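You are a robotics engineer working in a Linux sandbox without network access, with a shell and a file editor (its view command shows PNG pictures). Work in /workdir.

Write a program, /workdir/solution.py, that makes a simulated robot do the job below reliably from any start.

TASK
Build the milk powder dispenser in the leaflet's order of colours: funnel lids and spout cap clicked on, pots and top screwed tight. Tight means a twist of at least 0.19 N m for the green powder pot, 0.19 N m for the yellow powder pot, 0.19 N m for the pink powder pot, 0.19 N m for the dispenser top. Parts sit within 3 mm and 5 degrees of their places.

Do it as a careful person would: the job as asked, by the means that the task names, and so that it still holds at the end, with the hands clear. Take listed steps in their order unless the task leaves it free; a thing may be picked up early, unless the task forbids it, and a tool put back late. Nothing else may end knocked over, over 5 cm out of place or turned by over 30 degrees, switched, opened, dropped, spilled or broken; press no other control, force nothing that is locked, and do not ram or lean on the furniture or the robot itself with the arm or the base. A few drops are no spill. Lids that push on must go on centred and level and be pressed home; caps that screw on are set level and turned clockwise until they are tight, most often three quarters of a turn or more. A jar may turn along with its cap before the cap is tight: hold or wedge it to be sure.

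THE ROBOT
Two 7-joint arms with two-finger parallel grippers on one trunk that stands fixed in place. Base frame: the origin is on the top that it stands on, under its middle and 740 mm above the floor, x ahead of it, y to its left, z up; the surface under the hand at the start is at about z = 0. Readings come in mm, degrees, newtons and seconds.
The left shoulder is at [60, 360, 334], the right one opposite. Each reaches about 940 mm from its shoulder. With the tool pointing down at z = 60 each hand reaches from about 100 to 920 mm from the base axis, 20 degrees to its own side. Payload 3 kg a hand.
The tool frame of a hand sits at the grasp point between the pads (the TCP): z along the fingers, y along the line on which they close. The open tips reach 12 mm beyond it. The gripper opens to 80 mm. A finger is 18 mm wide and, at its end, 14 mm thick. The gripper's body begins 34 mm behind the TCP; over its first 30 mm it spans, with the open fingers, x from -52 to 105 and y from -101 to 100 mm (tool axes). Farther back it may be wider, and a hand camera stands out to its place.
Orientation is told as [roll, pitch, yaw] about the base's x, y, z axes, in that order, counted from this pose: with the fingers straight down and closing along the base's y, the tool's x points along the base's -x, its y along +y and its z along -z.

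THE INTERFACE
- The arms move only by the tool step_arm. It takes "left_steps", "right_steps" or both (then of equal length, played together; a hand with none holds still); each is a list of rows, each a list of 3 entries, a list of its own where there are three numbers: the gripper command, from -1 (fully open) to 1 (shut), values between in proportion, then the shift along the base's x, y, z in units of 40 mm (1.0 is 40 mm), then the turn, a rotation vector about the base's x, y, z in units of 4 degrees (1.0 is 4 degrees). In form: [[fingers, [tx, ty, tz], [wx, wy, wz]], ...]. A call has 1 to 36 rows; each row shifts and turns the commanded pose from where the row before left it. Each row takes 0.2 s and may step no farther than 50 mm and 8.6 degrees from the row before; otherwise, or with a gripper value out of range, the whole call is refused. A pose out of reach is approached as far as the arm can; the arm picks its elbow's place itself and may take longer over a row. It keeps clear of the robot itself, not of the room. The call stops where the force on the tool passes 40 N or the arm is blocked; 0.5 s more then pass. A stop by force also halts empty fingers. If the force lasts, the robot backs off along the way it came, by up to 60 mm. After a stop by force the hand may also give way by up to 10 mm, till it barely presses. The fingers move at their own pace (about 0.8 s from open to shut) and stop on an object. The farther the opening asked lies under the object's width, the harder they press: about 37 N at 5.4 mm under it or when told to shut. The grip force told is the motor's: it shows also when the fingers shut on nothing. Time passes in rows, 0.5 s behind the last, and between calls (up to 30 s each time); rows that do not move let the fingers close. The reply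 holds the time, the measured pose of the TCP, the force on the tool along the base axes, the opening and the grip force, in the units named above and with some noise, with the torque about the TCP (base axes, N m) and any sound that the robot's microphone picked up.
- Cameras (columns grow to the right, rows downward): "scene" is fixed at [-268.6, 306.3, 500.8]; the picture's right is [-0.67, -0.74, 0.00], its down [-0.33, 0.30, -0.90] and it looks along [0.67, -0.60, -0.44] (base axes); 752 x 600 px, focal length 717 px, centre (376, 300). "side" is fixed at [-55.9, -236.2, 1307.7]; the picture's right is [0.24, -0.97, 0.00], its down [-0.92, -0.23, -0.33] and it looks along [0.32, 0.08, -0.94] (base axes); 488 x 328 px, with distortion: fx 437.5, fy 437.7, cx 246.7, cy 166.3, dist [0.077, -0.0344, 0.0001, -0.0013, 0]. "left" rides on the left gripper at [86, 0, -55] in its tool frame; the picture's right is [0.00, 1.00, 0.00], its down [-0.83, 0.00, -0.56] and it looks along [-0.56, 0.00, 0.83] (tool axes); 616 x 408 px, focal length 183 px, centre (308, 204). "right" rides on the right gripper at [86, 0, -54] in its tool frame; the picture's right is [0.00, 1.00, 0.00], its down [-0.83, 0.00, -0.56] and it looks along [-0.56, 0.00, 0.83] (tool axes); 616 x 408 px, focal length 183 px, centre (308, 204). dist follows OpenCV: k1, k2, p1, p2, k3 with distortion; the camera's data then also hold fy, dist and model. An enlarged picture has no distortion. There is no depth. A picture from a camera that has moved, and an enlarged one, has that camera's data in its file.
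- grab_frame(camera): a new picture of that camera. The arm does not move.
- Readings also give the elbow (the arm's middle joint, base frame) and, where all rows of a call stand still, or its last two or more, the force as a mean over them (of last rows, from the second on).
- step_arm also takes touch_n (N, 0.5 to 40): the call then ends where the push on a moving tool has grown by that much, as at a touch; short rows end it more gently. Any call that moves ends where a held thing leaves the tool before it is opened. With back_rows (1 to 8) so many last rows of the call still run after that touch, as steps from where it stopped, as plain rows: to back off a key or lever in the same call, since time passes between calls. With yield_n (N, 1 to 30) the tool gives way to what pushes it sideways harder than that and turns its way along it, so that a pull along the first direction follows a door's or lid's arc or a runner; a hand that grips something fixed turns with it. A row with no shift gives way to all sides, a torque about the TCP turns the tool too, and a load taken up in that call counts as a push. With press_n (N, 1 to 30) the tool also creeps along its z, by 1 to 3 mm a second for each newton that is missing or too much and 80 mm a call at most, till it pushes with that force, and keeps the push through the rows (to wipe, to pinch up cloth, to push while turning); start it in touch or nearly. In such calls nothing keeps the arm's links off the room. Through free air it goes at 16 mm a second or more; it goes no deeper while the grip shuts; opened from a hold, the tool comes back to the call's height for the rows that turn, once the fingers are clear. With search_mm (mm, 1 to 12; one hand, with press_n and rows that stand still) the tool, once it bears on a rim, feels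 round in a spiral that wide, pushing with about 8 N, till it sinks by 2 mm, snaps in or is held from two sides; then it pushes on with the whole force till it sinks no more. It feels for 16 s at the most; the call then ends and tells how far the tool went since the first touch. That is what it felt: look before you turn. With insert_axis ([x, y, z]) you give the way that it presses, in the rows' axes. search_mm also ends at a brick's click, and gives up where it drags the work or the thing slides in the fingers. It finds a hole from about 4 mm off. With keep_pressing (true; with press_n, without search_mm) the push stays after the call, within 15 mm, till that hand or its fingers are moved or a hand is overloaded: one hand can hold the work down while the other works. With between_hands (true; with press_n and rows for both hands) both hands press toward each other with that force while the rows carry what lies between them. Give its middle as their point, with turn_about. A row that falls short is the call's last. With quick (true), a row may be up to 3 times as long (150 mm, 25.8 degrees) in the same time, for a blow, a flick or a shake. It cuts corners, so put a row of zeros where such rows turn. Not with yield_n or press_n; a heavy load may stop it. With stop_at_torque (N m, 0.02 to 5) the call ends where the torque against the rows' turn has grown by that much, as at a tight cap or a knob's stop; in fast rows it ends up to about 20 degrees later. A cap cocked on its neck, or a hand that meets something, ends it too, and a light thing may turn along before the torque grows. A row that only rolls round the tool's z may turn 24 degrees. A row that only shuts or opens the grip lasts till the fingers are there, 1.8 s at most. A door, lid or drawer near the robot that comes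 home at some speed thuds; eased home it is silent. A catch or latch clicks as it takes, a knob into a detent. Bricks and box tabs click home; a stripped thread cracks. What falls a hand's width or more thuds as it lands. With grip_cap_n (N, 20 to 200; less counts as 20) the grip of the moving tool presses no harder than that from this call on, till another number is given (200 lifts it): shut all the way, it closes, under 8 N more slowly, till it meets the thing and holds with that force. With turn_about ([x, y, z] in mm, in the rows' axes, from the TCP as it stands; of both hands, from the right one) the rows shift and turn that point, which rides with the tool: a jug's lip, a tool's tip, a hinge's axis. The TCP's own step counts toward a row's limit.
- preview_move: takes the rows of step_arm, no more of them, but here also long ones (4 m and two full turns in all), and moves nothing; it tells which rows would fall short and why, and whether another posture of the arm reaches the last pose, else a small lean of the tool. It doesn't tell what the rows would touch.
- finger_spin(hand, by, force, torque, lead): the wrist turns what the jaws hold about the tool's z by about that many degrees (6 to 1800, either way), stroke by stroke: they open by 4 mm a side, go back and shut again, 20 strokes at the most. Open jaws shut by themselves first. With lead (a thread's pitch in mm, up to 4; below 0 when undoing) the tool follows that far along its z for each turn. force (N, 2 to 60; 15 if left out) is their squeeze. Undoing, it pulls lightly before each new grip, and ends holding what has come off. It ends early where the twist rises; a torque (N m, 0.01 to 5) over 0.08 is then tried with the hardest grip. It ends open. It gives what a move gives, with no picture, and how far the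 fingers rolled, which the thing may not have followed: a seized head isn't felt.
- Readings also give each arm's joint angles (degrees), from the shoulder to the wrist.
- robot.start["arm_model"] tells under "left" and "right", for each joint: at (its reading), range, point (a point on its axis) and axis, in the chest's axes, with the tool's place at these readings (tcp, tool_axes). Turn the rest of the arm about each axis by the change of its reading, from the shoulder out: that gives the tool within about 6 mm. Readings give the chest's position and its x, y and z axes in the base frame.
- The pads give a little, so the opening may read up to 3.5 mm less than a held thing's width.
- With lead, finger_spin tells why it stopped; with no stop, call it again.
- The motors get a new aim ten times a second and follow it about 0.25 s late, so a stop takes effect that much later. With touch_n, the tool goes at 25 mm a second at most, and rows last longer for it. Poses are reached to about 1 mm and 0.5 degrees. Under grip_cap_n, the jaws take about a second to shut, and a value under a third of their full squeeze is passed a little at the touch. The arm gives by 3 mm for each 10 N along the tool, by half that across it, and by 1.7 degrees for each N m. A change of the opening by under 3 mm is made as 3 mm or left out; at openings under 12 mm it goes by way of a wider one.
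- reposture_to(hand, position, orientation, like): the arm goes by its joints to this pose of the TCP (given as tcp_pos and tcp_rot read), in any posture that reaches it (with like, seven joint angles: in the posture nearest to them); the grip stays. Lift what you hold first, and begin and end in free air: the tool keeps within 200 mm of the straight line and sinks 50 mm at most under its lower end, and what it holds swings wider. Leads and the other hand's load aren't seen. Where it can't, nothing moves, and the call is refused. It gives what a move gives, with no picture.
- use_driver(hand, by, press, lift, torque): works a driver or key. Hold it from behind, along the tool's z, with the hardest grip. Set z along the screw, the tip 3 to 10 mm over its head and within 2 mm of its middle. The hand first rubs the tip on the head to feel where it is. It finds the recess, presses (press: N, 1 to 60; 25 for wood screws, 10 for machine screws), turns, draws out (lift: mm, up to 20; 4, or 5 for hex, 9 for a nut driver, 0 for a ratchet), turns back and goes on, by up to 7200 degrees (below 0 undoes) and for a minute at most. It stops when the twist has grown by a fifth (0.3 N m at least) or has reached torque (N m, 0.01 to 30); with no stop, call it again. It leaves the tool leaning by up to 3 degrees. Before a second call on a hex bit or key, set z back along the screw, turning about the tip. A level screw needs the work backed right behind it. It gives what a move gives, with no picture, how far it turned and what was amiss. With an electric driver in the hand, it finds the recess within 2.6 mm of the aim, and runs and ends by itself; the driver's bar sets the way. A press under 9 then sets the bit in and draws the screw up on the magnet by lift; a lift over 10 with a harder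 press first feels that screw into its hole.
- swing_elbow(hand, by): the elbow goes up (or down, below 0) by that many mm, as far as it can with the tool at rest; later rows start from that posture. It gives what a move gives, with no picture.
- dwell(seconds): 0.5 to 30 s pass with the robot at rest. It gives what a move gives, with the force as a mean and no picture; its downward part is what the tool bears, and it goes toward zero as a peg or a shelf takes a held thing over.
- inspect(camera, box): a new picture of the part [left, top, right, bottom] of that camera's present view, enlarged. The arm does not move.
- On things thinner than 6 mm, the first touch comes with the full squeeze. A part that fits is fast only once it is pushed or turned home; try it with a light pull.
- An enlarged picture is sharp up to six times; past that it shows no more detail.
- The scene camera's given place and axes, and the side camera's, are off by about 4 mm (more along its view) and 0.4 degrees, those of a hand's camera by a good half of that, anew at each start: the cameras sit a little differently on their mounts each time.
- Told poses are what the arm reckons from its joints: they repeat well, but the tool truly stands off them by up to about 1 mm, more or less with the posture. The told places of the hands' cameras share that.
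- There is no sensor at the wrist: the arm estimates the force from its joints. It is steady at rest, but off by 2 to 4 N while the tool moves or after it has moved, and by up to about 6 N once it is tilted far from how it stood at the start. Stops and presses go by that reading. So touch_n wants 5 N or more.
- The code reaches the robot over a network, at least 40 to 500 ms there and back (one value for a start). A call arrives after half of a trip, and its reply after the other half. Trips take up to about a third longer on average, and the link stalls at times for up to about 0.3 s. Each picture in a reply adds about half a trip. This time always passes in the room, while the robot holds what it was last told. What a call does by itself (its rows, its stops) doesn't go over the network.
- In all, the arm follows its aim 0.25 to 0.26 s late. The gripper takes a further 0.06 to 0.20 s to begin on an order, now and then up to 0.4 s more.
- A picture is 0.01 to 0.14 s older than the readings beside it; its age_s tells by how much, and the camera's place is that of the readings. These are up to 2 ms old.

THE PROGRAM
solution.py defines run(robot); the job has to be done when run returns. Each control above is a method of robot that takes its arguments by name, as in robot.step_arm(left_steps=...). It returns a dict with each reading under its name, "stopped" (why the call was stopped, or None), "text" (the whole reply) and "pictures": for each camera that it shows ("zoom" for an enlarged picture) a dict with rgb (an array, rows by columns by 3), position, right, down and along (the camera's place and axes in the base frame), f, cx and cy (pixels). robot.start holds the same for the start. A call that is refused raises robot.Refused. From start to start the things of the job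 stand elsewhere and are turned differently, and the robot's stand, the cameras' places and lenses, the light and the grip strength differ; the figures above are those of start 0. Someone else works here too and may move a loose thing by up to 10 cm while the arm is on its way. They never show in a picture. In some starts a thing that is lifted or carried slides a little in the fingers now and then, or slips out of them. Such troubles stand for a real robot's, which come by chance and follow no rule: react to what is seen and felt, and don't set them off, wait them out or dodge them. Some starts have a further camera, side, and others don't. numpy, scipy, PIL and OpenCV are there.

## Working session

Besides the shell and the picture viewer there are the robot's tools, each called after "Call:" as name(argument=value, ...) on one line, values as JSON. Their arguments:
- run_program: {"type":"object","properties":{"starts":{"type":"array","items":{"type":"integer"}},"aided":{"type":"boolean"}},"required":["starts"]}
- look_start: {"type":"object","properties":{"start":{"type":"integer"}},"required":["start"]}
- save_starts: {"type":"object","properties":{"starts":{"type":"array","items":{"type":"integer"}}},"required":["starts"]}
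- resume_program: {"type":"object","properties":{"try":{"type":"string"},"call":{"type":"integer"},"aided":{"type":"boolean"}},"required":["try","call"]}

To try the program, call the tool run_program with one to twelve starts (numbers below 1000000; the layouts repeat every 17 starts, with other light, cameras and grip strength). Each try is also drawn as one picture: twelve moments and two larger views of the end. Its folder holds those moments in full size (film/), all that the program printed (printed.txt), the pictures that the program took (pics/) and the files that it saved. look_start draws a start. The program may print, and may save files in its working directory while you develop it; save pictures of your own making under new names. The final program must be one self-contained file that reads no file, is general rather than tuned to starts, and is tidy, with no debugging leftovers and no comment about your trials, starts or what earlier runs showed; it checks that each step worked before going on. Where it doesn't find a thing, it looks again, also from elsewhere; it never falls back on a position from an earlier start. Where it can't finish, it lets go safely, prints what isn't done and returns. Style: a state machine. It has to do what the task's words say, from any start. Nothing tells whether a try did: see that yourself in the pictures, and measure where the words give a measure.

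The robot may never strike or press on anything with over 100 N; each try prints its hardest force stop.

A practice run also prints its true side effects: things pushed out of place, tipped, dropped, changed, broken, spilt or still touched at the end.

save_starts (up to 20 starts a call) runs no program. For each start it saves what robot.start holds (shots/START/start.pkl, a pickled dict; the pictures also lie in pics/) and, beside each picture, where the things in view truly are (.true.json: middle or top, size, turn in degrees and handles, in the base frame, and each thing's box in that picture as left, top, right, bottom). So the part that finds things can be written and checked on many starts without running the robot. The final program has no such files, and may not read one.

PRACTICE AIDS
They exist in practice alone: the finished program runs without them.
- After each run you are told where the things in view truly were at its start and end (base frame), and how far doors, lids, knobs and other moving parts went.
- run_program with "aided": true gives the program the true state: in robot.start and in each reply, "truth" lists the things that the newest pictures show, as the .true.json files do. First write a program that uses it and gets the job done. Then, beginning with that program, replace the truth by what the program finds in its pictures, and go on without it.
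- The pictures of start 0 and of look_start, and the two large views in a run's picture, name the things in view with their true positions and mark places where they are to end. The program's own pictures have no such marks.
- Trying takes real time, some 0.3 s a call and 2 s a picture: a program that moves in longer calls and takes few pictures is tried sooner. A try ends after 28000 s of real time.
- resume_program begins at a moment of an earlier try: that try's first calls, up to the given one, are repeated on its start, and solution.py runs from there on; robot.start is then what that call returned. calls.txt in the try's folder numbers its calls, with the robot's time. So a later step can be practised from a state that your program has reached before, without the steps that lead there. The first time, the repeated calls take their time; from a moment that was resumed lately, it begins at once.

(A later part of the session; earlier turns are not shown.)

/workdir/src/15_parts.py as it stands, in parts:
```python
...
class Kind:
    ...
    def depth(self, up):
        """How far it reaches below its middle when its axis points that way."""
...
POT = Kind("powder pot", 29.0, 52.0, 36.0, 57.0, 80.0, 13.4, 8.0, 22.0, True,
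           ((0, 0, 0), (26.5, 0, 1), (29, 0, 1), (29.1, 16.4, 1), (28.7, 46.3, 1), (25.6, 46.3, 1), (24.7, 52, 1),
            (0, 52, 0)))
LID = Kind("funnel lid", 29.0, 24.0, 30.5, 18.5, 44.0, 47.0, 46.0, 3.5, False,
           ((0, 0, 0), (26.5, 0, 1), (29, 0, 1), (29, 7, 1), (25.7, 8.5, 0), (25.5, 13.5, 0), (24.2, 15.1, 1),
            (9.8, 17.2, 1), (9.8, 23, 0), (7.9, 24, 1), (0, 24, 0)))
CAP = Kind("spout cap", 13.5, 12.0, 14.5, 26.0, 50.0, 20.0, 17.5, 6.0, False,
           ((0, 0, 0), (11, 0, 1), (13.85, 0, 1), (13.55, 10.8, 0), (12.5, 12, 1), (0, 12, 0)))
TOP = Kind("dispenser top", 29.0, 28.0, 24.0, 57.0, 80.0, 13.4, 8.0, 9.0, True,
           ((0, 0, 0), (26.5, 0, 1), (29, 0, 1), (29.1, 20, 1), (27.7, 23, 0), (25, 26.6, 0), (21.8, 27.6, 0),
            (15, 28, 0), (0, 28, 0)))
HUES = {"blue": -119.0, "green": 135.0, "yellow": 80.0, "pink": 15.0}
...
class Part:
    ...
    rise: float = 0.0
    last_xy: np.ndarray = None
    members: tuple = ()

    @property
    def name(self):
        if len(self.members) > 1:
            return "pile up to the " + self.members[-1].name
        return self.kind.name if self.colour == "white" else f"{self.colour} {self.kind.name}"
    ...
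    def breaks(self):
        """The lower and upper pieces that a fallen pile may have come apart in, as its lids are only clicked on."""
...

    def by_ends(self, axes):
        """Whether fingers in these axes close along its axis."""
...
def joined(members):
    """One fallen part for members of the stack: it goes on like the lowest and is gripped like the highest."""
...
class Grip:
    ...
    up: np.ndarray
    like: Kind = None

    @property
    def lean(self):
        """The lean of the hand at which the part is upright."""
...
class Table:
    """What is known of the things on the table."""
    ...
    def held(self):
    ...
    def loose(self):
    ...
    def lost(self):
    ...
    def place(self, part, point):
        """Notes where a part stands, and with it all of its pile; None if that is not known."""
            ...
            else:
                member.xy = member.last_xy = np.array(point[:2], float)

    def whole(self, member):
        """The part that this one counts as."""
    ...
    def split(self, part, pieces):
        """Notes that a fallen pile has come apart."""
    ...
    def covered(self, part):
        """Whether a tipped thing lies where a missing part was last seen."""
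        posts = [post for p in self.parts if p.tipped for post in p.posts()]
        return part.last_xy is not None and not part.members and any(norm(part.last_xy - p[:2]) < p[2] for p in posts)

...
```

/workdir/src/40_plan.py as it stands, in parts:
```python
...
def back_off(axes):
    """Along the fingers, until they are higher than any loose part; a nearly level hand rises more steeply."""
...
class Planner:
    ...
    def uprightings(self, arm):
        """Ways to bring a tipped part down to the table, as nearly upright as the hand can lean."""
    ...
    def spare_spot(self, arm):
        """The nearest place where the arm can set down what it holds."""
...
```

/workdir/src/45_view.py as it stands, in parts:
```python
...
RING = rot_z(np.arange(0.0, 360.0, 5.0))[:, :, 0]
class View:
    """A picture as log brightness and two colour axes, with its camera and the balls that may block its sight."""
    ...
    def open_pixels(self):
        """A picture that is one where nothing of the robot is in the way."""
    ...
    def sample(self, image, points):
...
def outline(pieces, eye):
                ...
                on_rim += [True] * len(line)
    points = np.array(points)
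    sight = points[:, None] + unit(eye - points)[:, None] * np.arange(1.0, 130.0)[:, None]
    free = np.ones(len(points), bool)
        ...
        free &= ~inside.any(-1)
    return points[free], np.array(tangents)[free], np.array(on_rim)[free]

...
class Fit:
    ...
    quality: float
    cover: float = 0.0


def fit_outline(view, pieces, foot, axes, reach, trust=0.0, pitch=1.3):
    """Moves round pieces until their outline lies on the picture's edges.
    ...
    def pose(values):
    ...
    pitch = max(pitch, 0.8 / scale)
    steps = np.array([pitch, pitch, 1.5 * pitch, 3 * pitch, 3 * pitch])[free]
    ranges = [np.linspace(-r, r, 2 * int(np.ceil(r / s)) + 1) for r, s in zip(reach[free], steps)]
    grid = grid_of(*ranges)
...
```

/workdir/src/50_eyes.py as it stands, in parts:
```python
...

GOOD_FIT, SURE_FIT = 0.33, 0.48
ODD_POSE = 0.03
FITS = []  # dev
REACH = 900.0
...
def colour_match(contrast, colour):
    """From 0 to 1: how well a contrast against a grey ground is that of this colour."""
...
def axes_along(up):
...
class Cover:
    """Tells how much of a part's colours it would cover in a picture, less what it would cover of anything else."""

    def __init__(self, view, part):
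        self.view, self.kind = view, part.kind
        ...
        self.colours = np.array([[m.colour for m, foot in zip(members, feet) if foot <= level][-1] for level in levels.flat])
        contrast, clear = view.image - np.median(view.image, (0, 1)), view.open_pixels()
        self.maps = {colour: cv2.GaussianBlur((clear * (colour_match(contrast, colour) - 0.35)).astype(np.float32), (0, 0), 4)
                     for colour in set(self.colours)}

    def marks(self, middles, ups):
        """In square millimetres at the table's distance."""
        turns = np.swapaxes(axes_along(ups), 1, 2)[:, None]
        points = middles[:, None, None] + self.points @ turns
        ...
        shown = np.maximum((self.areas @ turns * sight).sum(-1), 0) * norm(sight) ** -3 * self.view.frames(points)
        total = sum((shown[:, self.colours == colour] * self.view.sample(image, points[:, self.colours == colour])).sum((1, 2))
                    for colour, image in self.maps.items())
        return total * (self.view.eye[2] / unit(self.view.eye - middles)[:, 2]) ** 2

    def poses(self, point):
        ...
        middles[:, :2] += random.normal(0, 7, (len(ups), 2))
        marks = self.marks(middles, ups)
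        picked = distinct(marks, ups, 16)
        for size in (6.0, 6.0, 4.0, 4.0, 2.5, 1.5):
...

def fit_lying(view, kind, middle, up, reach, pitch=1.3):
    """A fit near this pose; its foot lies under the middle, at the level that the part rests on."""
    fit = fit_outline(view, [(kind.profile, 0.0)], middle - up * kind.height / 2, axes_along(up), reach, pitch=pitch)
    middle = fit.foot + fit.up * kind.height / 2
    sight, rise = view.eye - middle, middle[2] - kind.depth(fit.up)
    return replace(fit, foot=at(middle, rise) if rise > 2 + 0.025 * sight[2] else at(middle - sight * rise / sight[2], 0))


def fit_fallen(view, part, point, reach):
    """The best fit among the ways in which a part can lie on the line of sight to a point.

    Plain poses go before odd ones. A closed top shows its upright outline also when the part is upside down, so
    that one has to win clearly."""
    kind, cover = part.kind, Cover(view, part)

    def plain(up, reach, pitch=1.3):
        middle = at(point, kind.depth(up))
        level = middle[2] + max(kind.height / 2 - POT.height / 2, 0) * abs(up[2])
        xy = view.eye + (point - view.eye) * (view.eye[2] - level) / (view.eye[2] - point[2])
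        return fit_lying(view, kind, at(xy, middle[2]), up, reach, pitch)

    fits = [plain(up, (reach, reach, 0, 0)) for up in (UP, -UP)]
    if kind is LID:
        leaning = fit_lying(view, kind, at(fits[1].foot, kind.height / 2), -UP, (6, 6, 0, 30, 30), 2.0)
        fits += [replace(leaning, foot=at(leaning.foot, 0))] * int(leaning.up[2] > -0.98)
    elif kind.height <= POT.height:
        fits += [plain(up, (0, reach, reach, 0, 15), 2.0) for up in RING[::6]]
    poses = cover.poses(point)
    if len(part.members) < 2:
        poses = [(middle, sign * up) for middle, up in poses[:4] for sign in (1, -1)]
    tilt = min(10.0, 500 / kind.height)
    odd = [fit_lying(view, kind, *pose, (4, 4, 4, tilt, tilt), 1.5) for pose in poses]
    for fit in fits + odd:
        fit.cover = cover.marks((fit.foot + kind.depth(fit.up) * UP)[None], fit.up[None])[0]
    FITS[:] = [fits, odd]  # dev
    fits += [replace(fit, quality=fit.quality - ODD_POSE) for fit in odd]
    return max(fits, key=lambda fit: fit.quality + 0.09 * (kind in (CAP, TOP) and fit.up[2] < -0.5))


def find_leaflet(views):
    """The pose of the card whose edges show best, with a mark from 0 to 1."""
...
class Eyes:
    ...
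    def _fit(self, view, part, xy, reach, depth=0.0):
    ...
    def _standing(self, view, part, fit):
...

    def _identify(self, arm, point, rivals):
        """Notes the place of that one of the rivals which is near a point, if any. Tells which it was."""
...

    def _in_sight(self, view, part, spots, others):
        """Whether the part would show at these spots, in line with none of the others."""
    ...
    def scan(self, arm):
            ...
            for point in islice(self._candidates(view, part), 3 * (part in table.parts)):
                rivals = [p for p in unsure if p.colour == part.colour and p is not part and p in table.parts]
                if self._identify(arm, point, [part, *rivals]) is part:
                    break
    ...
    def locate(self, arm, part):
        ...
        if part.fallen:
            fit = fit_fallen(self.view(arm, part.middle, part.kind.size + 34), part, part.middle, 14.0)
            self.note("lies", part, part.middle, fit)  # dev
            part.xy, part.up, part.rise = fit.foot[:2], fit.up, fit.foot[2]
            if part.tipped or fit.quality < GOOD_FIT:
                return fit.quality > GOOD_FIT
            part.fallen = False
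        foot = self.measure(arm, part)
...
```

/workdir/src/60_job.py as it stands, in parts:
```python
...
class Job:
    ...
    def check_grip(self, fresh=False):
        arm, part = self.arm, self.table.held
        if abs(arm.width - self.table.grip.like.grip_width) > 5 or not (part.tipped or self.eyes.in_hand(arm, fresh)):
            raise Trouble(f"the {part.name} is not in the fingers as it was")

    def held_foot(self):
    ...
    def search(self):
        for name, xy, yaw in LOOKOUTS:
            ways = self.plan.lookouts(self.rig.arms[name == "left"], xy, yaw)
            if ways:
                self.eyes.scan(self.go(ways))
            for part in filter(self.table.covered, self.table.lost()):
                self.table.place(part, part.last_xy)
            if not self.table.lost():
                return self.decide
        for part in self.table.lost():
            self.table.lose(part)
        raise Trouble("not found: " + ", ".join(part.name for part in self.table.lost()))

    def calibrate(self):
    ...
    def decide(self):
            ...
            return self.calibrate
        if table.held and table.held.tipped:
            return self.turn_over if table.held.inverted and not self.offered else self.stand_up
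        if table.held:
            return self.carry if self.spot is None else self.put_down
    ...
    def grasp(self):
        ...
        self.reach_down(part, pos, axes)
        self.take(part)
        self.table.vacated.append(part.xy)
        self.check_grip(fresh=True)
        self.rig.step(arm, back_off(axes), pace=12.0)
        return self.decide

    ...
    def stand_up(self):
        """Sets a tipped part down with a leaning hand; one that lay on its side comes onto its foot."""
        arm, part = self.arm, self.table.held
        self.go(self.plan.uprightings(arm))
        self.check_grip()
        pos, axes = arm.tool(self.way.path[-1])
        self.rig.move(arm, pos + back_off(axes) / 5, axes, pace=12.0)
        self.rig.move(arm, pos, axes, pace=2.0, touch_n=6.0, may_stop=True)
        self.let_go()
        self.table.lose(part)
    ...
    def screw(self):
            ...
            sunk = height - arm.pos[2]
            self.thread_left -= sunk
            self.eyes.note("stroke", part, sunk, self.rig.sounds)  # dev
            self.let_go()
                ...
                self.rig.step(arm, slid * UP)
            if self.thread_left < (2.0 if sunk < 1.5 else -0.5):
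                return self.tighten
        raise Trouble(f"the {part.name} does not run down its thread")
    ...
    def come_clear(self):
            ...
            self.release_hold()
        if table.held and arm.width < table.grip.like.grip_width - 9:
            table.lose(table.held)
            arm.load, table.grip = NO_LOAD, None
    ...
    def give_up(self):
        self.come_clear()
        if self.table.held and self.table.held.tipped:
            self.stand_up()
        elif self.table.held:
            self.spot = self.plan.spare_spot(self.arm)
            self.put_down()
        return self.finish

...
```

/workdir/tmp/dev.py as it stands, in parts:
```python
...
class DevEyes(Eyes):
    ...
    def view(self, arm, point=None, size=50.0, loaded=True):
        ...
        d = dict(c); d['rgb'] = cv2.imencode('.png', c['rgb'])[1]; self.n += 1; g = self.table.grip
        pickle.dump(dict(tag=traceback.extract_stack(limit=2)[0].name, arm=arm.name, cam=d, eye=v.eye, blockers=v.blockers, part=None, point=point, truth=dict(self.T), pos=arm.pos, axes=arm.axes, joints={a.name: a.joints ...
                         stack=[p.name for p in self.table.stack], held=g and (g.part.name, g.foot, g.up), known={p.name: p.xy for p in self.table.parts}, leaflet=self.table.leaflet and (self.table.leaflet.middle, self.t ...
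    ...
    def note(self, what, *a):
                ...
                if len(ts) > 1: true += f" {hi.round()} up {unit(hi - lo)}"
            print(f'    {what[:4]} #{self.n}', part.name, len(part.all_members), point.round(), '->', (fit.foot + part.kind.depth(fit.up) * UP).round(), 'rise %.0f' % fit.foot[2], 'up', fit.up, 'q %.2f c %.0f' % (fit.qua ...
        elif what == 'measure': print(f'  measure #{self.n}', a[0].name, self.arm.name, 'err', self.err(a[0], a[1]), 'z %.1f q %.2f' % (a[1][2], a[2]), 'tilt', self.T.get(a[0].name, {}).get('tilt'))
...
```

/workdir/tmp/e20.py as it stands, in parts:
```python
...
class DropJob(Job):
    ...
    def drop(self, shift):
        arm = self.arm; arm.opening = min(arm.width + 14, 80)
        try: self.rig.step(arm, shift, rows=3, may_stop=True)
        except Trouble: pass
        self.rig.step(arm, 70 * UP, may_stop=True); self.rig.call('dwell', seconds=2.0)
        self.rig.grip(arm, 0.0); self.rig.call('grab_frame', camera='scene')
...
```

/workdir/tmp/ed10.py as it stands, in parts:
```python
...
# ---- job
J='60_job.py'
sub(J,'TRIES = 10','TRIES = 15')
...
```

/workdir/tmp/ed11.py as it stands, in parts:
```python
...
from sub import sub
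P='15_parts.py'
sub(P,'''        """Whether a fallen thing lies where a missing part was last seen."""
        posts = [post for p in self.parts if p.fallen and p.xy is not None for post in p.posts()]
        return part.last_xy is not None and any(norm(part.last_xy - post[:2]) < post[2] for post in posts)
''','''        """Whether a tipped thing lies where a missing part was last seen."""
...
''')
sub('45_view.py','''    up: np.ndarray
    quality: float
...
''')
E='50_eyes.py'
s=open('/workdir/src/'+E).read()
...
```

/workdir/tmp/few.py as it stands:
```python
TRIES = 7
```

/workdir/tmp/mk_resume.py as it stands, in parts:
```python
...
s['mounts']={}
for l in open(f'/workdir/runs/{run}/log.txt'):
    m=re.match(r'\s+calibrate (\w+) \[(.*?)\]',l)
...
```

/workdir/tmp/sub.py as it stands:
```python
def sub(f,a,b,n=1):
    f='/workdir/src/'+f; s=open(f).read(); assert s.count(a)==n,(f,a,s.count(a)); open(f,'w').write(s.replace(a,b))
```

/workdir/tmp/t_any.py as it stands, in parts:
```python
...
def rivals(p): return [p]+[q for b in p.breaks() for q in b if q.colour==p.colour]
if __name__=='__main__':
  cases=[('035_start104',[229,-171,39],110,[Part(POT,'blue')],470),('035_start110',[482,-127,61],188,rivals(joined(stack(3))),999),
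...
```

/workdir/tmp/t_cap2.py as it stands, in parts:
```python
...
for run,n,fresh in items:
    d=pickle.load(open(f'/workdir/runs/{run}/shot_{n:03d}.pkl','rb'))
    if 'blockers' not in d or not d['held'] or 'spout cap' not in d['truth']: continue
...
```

View /workdir/tmp/m.png

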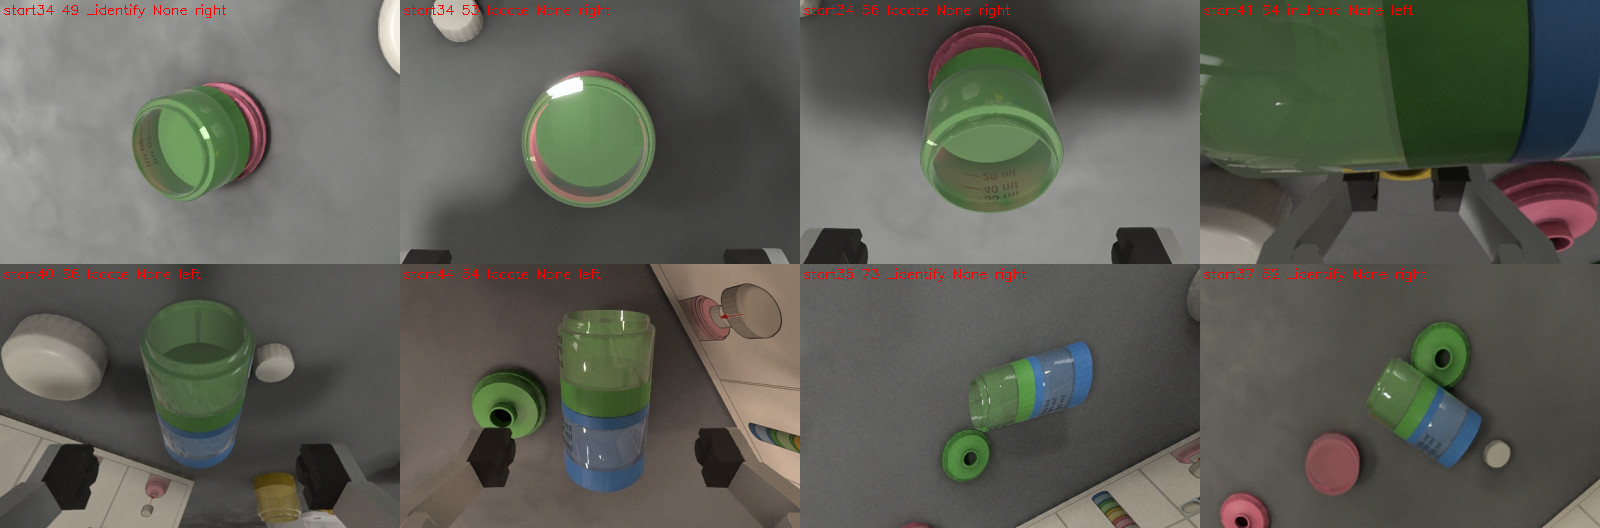

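```bash
cd /workdir; grep -h "  lies" runs/0[23]*/log.txt | grep -v "#" | awk '{print $2,$3,$4}' | sort | uniq -c; grep -h "^  lies" runs/0[23]*/log.txt | sed 's/\[[^]]*\]/V/g' | awk '{print $2,$3,$4,$5,$6,$7,$8}' | sort | awk '{printf "%s | ", $0} END {print ""}' | cut -c1-2500
cat > tmp/ed12.py <<'EOF'
import sys,re; sys.path.insert(0,'/workdir/tmp')
from sub import sub
P='15_parts.py'; E='50_eyes.py'; J='60_job.py'; V='45_view.py'
sub(P,'''    last_xy: np.ndarray = None
''','''    last_xy: np.ndarray = None
    glimpses: tuple = ()
''')
sub(P,'''                member.xy = member.last_xy = np.array(point[:2], float)
''','''                member.xy = member.last_xy = np.array(point[:2], float)
                member.glimpses = ()
''')
sub(P,'''        """Whether a tipped thing lies where a missing part was last seen."""
        posts = [post for p in self.parts if p.tipped for post in p.posts()]
''','''        """Whether a fallen thing lies where a missing part was last seen."""
        posts = [post for p in self.parts if p.fallen and p.xy is not None for post in p.posts()]
''')
sub(P,'''    like: Kind = None

''','''    like: Kind = None
    doubts: int = 0

''')
sub(V,'''    points = np.array(points)
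    sight''','''    points = np.reshape(points, (-1, 3))
    sight''')
sub(V,'''np.array(tangents)[free], np.array(on_rim)[free]''','''np.reshape(tangents, (-1, 3))[free], np.array(on_rim, bool)[free]''')
sub(V,'''    steps = np.array([pitch, pitch, 1.5 * pitch, 3 * pitch, 3 * pitch])[free]
''','''    tilt = min(3.0, 200 / pieces[-1][0][-1][1])
    steps = pitch * np.array([1, 1, 1.5, tilt, tilt])[free]
''')
sub(V,'''    cover: float = 0.0
''','''    cover: float = 0.0
    share: float = 1.0
''')
s=open('/workdir/src/'+E).read()
a=s.index('def fit_lying'); b=s.index('def find_leaflet')
s=s[:a]+'''def fit_lying(view, kind, middle, up, reach, pitch=1.3):
    """A fit near this pose; its foot lies under the middle, at the level that the part rests on."""
    fit = fit_outline(view, [(kind.profile, 0.0)], middle - up * kind.height / 2, axes_along(up), reach, pitch=pitch)
    middle = fit.foot + fit.up * kind.height / 2
    sight, rise = view.eye - middle, middle[2] - kind.depth(fit.up)
    return replace(fit, foot=at(middle, rise) if rise > 2 + 0.025 * sight[2] else at(middle - sight * rise / sight[2], 0))


def fit_near(view, kind, middle, up, reach):
    """A fit that is free in all ways."""
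    tilt = min(10.0, 500 / kind.height)
    return fit_lying(view, kind, middle, up, (reach, reach, reach, tilt, tilt), 0.3 * (reach + 1))


def in_line(view, point, level):
    """Where the line of sight to a point passes a level."""
    return view.eye + (point - view.eye) * (view.eye[2] - level) / (view.eye[2] - point[2])


def plain_fits(view, kind, point, reach):
    """Fits for the ways in which a part can lie on the bare table, in line with a point of its upper end."""
    xy = in_line(view, point, kind.height - min(kind.height, POT.height) / 2)
    fits = [fit_lying(view, kind, at(xy, kind.height / 2), up, (reach, reach, 0, 0)) for up in (UP, -UP)]
    if kind is LID:
        leaning = fit_lying(view, kind, at(fits[1].foot, kind.height / 2), -UP, (6, 6, 0, 30, 30), 2.0)
        fits += [replace(leaning, foot=at(leaning.foot, 0))] * int(leaning.up[2] > -0.98)
    elif kind.height <= POT.height:
        middle = in_line(view, point, kind.radius)
        fits += [fit_lying(view, kind, middle, up, (0, reach, reach, 0, 15), 2.0) for up in RING[::6]]
    return fits


def best_fit(kind, fits):
    """A closed top shows its upright outline also when the part is upside down, so that one has to win clearly."""
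    return max(fits, key=lambda fit: fit.quality + 0.09 * (kind in (CAP, TOP) and fit.up[2] < -0.5))


def fit_fallen(view, part, point):
    """The best fit among all ways in which a part can lie in line with a point. Plain poses go before odd ones."""
    kind, cover = part.kind, Cover(view, part)
    fits, poses = plain_fits(view, kind, point, 22.0), cover.poses(point)
    if len(part.members) > 1:
        fits += [fit_lying(view, kind, in_line(view, middle, kind.radius), unit(up * [1, 1, 0]), (0, 12, 16, 0, 12), 2.0)
                 for middle, up in poses[:3] if abs(up[2]) < 0.8]
    else:
        poses = [(middle, sign * up) for middle, up in poses[:4] for sign in (1, -1)]
    odd = [fit_near(view, kind, middle, up, 4.0) for middle, up in poses]
    fits += [replace(fit, quality=fit.quality - 0.03) for fit in odd]
    for fit in fits:
        fit.cover, area = np.ravel(cover.marks((fit.foot + kind.depth(fit.up) * UP)[None], fit.up[None]))
        fit.share = fit.cover / max(area, 1.0) + Cover.DOUBT
    FITS[:] = fits  # dev
    return best_fit(kind, [fit for fit in fits if fit.share > 0.4] or [Fit(at(point, 0), UP, 0.0)])


'''+s[b:]
open('/workdir/src/'+E,'w').write(s)
sub(E,'''ODD_POSE = 0.03
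''','')
sub(E,'''less what it would cover of anything else."""
''','''less what it would cover of anything else."""
    DOUBT = 0.35
''')
sub(E,'''        contrast, clear = view.image - np.median(view.image, (0, 1)), view.open_pixels()
        self.maps = {colour: cv2.GaussianBlur((clear * (colour_match(contrast, colour) - 0.35)).astype(np.float32), (0, 0), 4)
                     for colour in set(self.colours)}

    def marks(self, middles, ups):
        """In square millimetres at the table's distance."""
''','''        contrast, self.clear = view.image - np.median(view.image, (0, 1)), view.open_pixels()
        maps = {colour: self.clear * (colour_match(contrast, colour) - self.DOUBT) for colour in set(self.colours)}
        self.maps = {colour: cv2.GaussianBlur(image.astype(np.float32), (0, 0), 4) for colour, image in maps.items()}

    def marks(self, middles, ups):
        """The mark of each pose and the area that it shows, both in square millimetres at the table's distance."""
''')
sub(E,'''        total = sum((shown[:, self.colours == colour] * self.view.sample(image, points[:, self.colours == colour])).sum((1, 2))
                    for colour, image in self.maps.items())
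        return total * (self.view.eye[2] / unit(self.view.eye - middles)[:, 2]) ** 2
''','''        shown *= (self.view.eye[2] / unit(self.view.eye - middles)[:, 2, None, None]) ** 2
        matches = np.zeros(shown.shape)
        for colour, image in self.maps.items():
            matches[:, self.colours == colour] = self.view.sample(image, points[:, self.colours == colour])
        return (shown * matches).sum((1, 2)), (shown * self.view.sample(self.clear, points)).sum((1, 2))
''')
sub(E,'''marks = self.marks(middles, ups)
''','''marks = self.marks(middles, ups)[0]
''',2)
s=open('/workdir/src/'+E).read()
a=s.index('    def _identify'); b=s.index('    def _in_sight')
s=s[:a]+'''    def _readings(self, view, point, rival):
        """Fits of a part near a point, and of the pieces that it may have come apart in."""
        for pieces in [[rival], *rival.breaks()]:
            for part in (piece for piece in pieces if piece.colour == rival.colour):
                fit = fit_fallen(view, part, point) if part.fallen else self._fit(view, part, point, 22.0)
                self.note("candidate", part, point, fit)  # dev
                if fit.quality > SURE_FIT and self._standing(view, part, fit) and (part is rival or not fit.foot[2]):
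                    yield fit, part, rival, pieces

    def _identify(self, arm, point, rivals):
        """Tells which of the rivals is near a point, if any, and notes its place.

        That it is tipped or in pieces is only believed once two looks agree."""
        view = self.view(arm, point, max(70.0, rivals[0].kind.height + 10))
        found = [reading for rival in rivals for reading in self._readings(view, point, rival)]
        if not found:
            return None
        most = max(1.0, *(fit.cover for fit, *_ in found))
        mark = lambda fit, part, rival, _: fit.quality + 0.3 * (fit.cover / most if part.fallen else 1) + 0.05 * (part is rival)
        fit, part, rival, pieces = max(found, key=lambda reading: mark(*reading))
        seen = replace(part, xy=fit.foot[:2], up=fit.up, rise=fit.foot[2])
        if (seen.tipped or part is not rival) and not any(map(seen.agrees, rival.glimpses)):
            rival.glimpses += (seen,)
            return rival
        if part is not rival:
            self.table.split(rival, pieces)
        self.table.place(part, seen.xy)
        part.up, part.rise = seen.up, seen.rise
        return rival

'''+s[b:]
open('/workdir/src/'+E,'w').write(s)
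sub(P,'''    def by_ends(self, axes):''','''    def agrees(self, other):
        """Whether two sightings show the same thing in the same pose."""
        return self.members == other.members and norm(self.middle - other.middle) < 16 and self.up @ other.up > 0.9

    def by_ends(self, axes):''')
sub(E,'''                rivals = [p for p in unsure if p.colour == part.colour and p is not part and p in table.parts]
''','''                rivals = [p for p in table.parts if p.colour == part.colour and p is not part
                          and (p in unsure or (part.fallen and p in table.loose() and not p.fallen))]
''')
sub(E,'''            fit = fit_fallen(self.view(arm, part.middle, part.kind.size + 34), part, part.middle, 14.0)
''','''            view = self.view(arm, part.middle, part.kind.size + 34)
            fit = fit_near(view, part.kind, part.middle, part.up, 8.0)
            if len(part.members) < 2:
                trusted = 0.08 if part.rise or 0.3 < abs(part.up[2]) < 0.98 else -0.04
                plain = plain_fits(view, part.kind, part.middle, 14.0)
                fit = best_fit(part.kind, [replace(fit, quality=fit.quality + trusted), *plain])
''')
sub(E,'''            if part.tipped or fit.quality < GOOD_FIT:
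                return fit.quality > GOOD_FIT
''','''            if part.tipped or fit.quality < FAIR_FIT:
                return fit.quality > FAIR_FIT
''')
sub(E,'GOOD_FIT, SURE_FIT = 0.33, 0.48','GOOD_FIT, FAIR_FIT, SURE_FIT = 0.33, 0.39, 0.48')
# job
sub(J,'''        for name, xy, yaw in LOOKOUTS:
''','''        for looks, (name, xy, yaw) in enumerate(LOOKOUTS):
''')
sub(J,'''            for part in filter(self.table.covered, self.table.lost()):
                self.table.place(part, part.last_xy)
''','''            for part in self.table.lost():
                if looks > 1 and self.table.covered(part):
                    self.table.place(part, part.last_xy)
''')
sub(J,'''        arm, part = self.arm, self.table.held
        if abs(arm.width - self.table.grip.like.grip_width) > 5 or not (part.tipped or self.eyes.in_hand(arm, fresh)):
            raise Trouble(f"the {part.name} is not in the fingers as it was")
''','''        arm, grip = self.arm, self.table.grip
        if abs(arm.width - grip.like.grip_width) > 5 or not (grip.part.tipped or self.eyes.in_hand(arm, fresh)):
            grip.doubts += 1
            raise Trouble(f"the {grip.part.name} is not in the fingers as it was")
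''')
sub(J,'''        if table.held and table.held.tipped:
            return self.turn_over if table.held.inverted and not self.offered else self.stand_up
''','''        if table.held and (table.held.tipped or table.grip.doubts > 1):
            return self.turn_over if table.held.inverted and not self.offered else self.stand_up
''')
sub(J,'''        """Sets a tipped part down with a leaning hand; one that lay on its side comes onto its foot."""
        arm, part = self.arm, self.table.held
        self.go(self.plan.uprightings(arm))
        self.check_grip()
        pos, axes = arm.tool(self.way.path[-1])
        self.rig.move(arm, pos + back_off(axes) / 5, axes, pace=12.0)
        self.rig.move(arm, pos, axes, pace=2.0, touch_n=6.0, may_stop=True)
''','''        """Sets a part down by touch. With a leaning hand, one that lay on its side comes onto its foot."""
        arm, part = self.arm, self.table.held
        self.go(self.plan.uprightings(arm))
        pos, axes = arm.tool(self.way.path[-1])
        if not self.rig.move(arm, pos + back_off(axes) / 6, axes, pace=5.0, touch_n=9.0, may_stop=True):
            if not self.rig.move(arm, pos, axes, pace=2.0, touch_n=6.0, may_stop=True):
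                self.lower(4.0)
''')
sub(J,'''        if self.table.held and self.table.held.tipped:
            self.stand_up()
        elif self.table.held:
            self.spot = self.plan.spare_spot(self.arm)
            self.put_down()
''','''        if self.table.held:
            self.stand_up()
''')
sub(J,'''        if table.held and arm.width < table.grip.like.grip_width - 9:
''','''        if table.held and (arm.opening > 0 or arm.width < table.grip.like.grip_width - 9):
''')
sub(J,'''            self.thread_left -= sunk
''','''            self.thread_left -= max(sunk, 0.0)
''')
sub(J,'''            if self.thread_left < (2.0 if sunk < 1.5 else -0.5):
''','''            if self.thread_left < (3.5 if sunk < 0.6 else 2.0 if sunk < 1.5 else -0.5):
''')
sub(J,'''        self.take(part)
        return self.screw
''','''        self.take(part)
        self.check_grip()
        self.thread_left = self.held_foot()[2] - part.foot
        return self.screw
''')
EOF
python3 tmp/ed12.py; sed -i "s/'q %.2f c %.0f' % (fit.quality, fit.cover)/'q %.2f c %.0f s %.2f' % (fit.quality, fit.cover, fit.share)/" tmp/dev.py
cat > tmp/t_fall.py <<'EOF'
"""Refits the logged 'cand' looks at fallen things."""
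exec(open('/workdir/tmp/t_any.py').read().split("if __name__")[0])
import re
def shot(run,n):
    d=pickle.load(open(f'/workdir/runs/{run}/shot_{n:03d}.pkl','rb')); c=d['cam']; c['rgb']=cv2.imdecode(c['rgb'],1)
    return View(c,d['eye'],d['blockers']),d
def named(name,n):
    if n>1:
        t=Table(); st=[t.part(k,c) for c in HUES for k in (POT,LID)]; i=[p.name for p in st].index(name.replace('pile up to the ',''))
        return joined(stack(i+1)[-n:])
    p=[p for p in Table().parts if p.name==name][0]; p.fallen=True; return p
if __name__=='__main__':
  for a in sys.argv[1:]:
    run,ns=a.split(':')
    for n in map(int,ns.split(',')):
        v,d=shot(run,n)
        for l in open(f'/workdir/runs/{run}/log.txt'):
            m=re.match(rf'\s+(cand|lies) #{n} (.*) (\d) \[(.*?)\] -> (.*)',l)
            if not m: continue
            part=named(m[2],int(m[3])); t0=time.time(); point=np.array(m[4].split(),float)
            fit=fit_fallen(v,part,point)
            print(run[-2:],n,m[2][-16:],m[3],(fit.foot+part.kind.depth(fit.up)*UP).round(),'rise %.0f'%fit.foot[2],fit.up,'q %.2f c %.0f s %.2f'%(fit.quality,fit.cover,fit.share),'%.0fs'%(time.time()-t0),'|',m[5][m[5].find('true'):])
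EOF
cd tmp; (OPENBLAS_NUM_THREADS=1 python3 t_fall.py 039_start34:49 039_start35:73,74 039_start36:77 039_start37:52,53,55 039_start40:64 > a.txt &  OPENBLAS_NUM_THREADS=1 python3 t_fall.py 039_start44:51,56 039_start45:55 039_start43:47 039_start39:40,68,100,118,122 > b.txt; wait); cat a.txt b.txt
```

```text
      2 blue funnel lid
      2 blue powder pot
      1 dispenser top [
      2 dispenser top [0.
      4 green funnel lid
      8 green powder pot
      3 pink funnel lid
      9 pink powder pot
      1 spout cap [
      3 spout cap [0.
      2 yellow funnel lid
      5 yellow powder pot
blue funnel lid V 0.66 V 0 | blue funnel lid V 0.75 V 180 | blue powder pot V 0.54 V 180 | blue powder pot V 0.55 V 180 | dispenser top V 0.7 V 180  | dispenser top V 0.74 V 0  | dispenser top V 0.78 V 0  | green funnel lid V 0.63 V 0 | green funnel lid V 0.7 V 0 | green funnel lid V 0.7 V 180 | green funnel lid V 0.7 V 180 | green powder pot V 0.43 V 90 | green powder pot V 0.43 V 90 | green powder pot V 0.43 V 90 | green powder pot V 0.44 V 90 | green powder pot V 0.44 V 90 | green powder pot V 0.46 V 180 | green powder pot V 0.59 V 0 | green powder pot V 0.59 V 0 | pink funnel lid V 0.68 V 0 | pink funnel lid V 0.69 V 0 | pink funnel lid V 0.78 V 180 | pink powder pot V 0.2 V 90 | pink powder pot V 0.42 V 90 | pink powder pot V 0.61 V 0 | pink powder pot V 0.61 V 90 | pink powder pot V 0.61 V 90 | pink powder pot V 0.63 V 0 | pink powder pot V 0.63 V 90 | pink powder pot V 0.64 V 90 | pink powder pot V 0.64 V 90 | spout cap V 0.68 V 180  | spout cap V 0.72 V 0  | spout cap V 0.75 V 0  | spout cap V 0.79 V 0  | yellow funnel lid V 0.7 V 180 | yellow funnel lid V 0.72 V 180 | yellow powder pot V 0.56 V 90 | yellow powder pot V 0.6 V 0 | yellow powder pot V 0.65 V 90 | yellow powder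 pot V 0.66 V 0 | yellow powder pot V 0.67 V 0 | 
34 49 green powder pot 1 [ 375. -424.   35.] rise 0 [ 0.08 -0.36  0.93] q 0.62 c 1969 s 0.85 6s | true [ 374. -423.   35.] tilt 21
35 73 green powder pot 3 [ 334. -125.   29.] rise 0 [ 0.26 -0.97  0.  ] q 0.58 c 3961 s 0.90 2s | true [328. -98.  29.] tilt 90 [ 342. -151.   29.] up [ 0.26 -0.97  0.  ]
35 73 green powder pot 2 [ 340. -147.   29.] rise 0 [ 0.26 -0.97  0.  ] q 0.55 c 2343 s 0.89 2s | true [ 336. -129.   29.] tilt 90 [ 342. -151.   29.] up [ 0.26 -0.96  0.  ]
35 74 green powder pot 3 [ 334. -125.   29.] rise 0 [ 0.26 -0.97  0.  ] q 0.58 c 3980 s 0.91 2s | true [328. -98.  29.] tilt 90 [ 342. -151.   29.] up [ 0.26 -0.97  0.  ]
35 74 green powder pot 2 [ 339. -147.   29.] rise 0 [ 0.25 -0.97  0.  ] q 0.56 c 2357 s 0.90 2s | true [ 336. -129.   29.] tilt 90 [ 342. -151.   29.] up [ 0.26 -0.96  0.  ]
36 77 ellow powder pot 5 [507. -85.  29.] rise 0 [ 0.56 -0.83  0.  ] q 0.60 c 5698 s 0.90 3s | true [477. -39.  29.] tilt 90 [ 538. -129.   29.] up [ 0.56 -0.83  0.  ]
36 77 ellow powder pot 4 [ 520. -105.   29.] rise 0 [ 0.56 -0.83  0.  ] q 0.56 c 3926 s 0.88 2s | true [495. -66.  29.] tilt 90 [ 538. -129.   29.] up [ 0.56 -0.83  0.  ]
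36 77 ellow powder pot 2 [ 535. -127.   29.] rise 0 [ 0.56 -0.83  0.  ] q 0.51 c 2118 s 0.89 1s | true [ 525. -111.   29.] tilt 90 [ 538. -129.   29.] up [ 0.59 -0.81  0.  ]
37 52 green powder pot 3 [ 373. -268.   29.] rise 0 [-0.51 -0.86  0.  ] q 0.57 c 3883 s 0.91 1s | true [ 388. -245.   29.] tilt 90 [ 361. -292.   29.] up [-0.5  -0.87  0.  ]
37 52 green powder pot 2 [ 361. -287.   29.] rise 0 [-0.51 -0.86  0.  ] q 0.52 c 2092 s 0.88 1s | true [ 372. -273.   29.] tilt 90 [ 361. -292.   29.] up [-0.5  -0.87  0.  ]
37 53 green powder pot 3 [ 373. -268.   29.] rise 0 [-0.51 -0.86  0.  ] q 0.57 c 3911 s 0.91 1s | true [ 388. -245.   29.] tilt 90 [ 361. -292.   29.] up [-0.5  -0.87  0.  ]
37 53 green powder pot 2 [ 361. -288.   29.] rise 0 [-0.51 -0.86  0.  ] q 0.51 c 2107 s 0.88 1s | true [ 372. -273.   29.] tilt 90 [ 361. -292.   29.] up [-0.5  -0.87  0.  ]
37 55 green powder pot 3 [ 372. -266.   29.] rise 0 [-0.52 -0.86  0.  ] q 0.64 c 3804 s 0.89 1s | true [ 388. -245.   29.] tilt 90 [ 361. -292.   29.] up [-0.5  -0.87  0.  ]
37 55 green powder pot 2 [ 360. -285.   29.] rise 0 [-0.5  -0.86  0.  ] q 0.45 c 2285 s 0.88 1s | true [ 372. -273.   29.] tilt 90 [ 361. -292.   29.] up [-0.5  -0.87  0.  ]
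40 64 green powder pot 3 [ 314. -165.   29.] rise 0 [ 0.06 -1.    0.  ] q 0.58 c 3925 s 0.91 1s | true [ 313. -138.   29.] tilt 90 [ 316. -192.   29.] up [ 0.06 -1.    0.  ]
40 64 green powder pot 2 [ 315. -188.   29.] rise 0 [ 0.05 -1.    0.  ] q 0.54 c 2241 s 0.88 1s | true [ 315. -170.   29.] tilt 90 [ 316. -192.   29.] up [ 0.05 -1.    0.  ]
44 51 green powder pot 3 [415. -33.  29.] rise 0 [-0.17  0.99  0.  ] q 0.68 c 3733 s 0.88 2s | true [420. -58.  29.] tilt 90 [411.  -4.  29.] up [-0.16  0.99  0.  ]
44 51 green powder pot 2 [412. -10.  29.] rise 0 [-0.17  0.99  0.  ] q 0.51 c 2213 s 0.85 1s | true [415. -26.  29.] tilt 90 [411.  -4.  29.] up [-0.18  0.98  0.  ]
44 56 green powder pot 3 [379. -96.  81.] rise 36 [-0.89 -0.2  -0.41] q 0.29 c 2894 s 0.69 1s | true [420. -58.  29.] tilt 90 [411.  -4.  29.] up [-0.16  0.99  0.  ]
44 56 green powder pot 2 [345. -85.  40.] rise 0 [-0.04 -0.46  0.89] q 0.49 c 1441 s 0.79 1s | true [415. -26.  29.] tilt 90 [411.  -4.  29.] up [-0.18  0.98  0.  ]
45 55 green powder pot 3 [ 491. -232.   53.] rise 0 [0. 0. 1.] q 0.63 c 3188 s 0.92 1s | true [ 490. -235.   26.] tilt 0 [ 490. -235.   80.] up [0. 0. 1.]
45 55 green powder pot 2 [ 479. -238.  108.] rise 67 [-0.5  -0.32  0.81] q 0.45 c 2654 s 0.89 2s | true [ 490. -235.   58.] tilt 0 [ 490. -235.   80.] up [0. 0. 1.]
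43 47 green powder pot 3 [404. -73.  53.] rise 0 [0. 0. 1.] q 0.67 c 3445 s 0.91 1s | true [407. -73.  26.] tilt 0 [407. -73.  80.] up [0. 0. 1.]
43 47 green powder pot 2 [404. -74.  79.] rise 46 [-0.03 -0.12  0.99] q 0.57 c 2526 s 0.88 2s | true [407. -73.  58.] tilt 0 [407. -73.  80.] up [0. 0. 1.]
39 40 blue funnel lid 1 [ 270. -111.   12.] rise 0 [0. 0. 1.] q 0.67 c 1500 s 0.94 4s | true [ 270. -109.   12.] tilt 0
39 68 spout cap 1 [418. -88.   6.] rise 0 [0. 0. 1.] q 0.00 c 0 s 1.00 1s | true [ 275. -105.    6.] tilt 0
39 100 spout cap 1 [-326.  200.   14.] rise 0 [-0.46 -0.89  0.  ] q 0.55 c 180 s 0.89 2s | true [ 275. -105.    6.] tilt 0
39 118 spout cap 1 [-156.    2.   14.] rise 0 [0.55 0.84 0.  ] q 0.53 c 195 s 0.91 2s | true [ 275. -105.    6.] tilt 0
39 122 spout cap 1 [269.   4.   6.] rise 0 [0. 0. 1.] q 0.00 c 0 s 1.00 1s | true [ 275. -105.    6.] tilt 0
```

```bash
cd /workdir; python3 - <<'EOF'
import sys; sys.path.insert(0,'/workdir/tmp')
from sub import sub
sub('50_eyes.py','fit.share > 0.4]','fit.share > 0.6]')
s=open('/workdir/tmp/e20.py').read()
s=s.replace("""        try: self.rig.step(arm, shift, rows=3, may_stop=True)
        except Trouble: pass
        self.rig.step(arm, 70 * UP, may_stop=True); self.rig.call""","""        try: self.rig.step(arm, shift, rows=3, may_stop=True); self.rig.step(arm, 50 * UP, may_stop=True)
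        except Trouble: pass
        self.rig.call""")
open('/workdir/tmp/e20.py','w').write(s)
EOF
echo "TRIES = 8" > tmp/few.py; sh tmp/build.sh tmp/dev.py tmp/e20.py tmp/few.py
```

```text
(no output)
```

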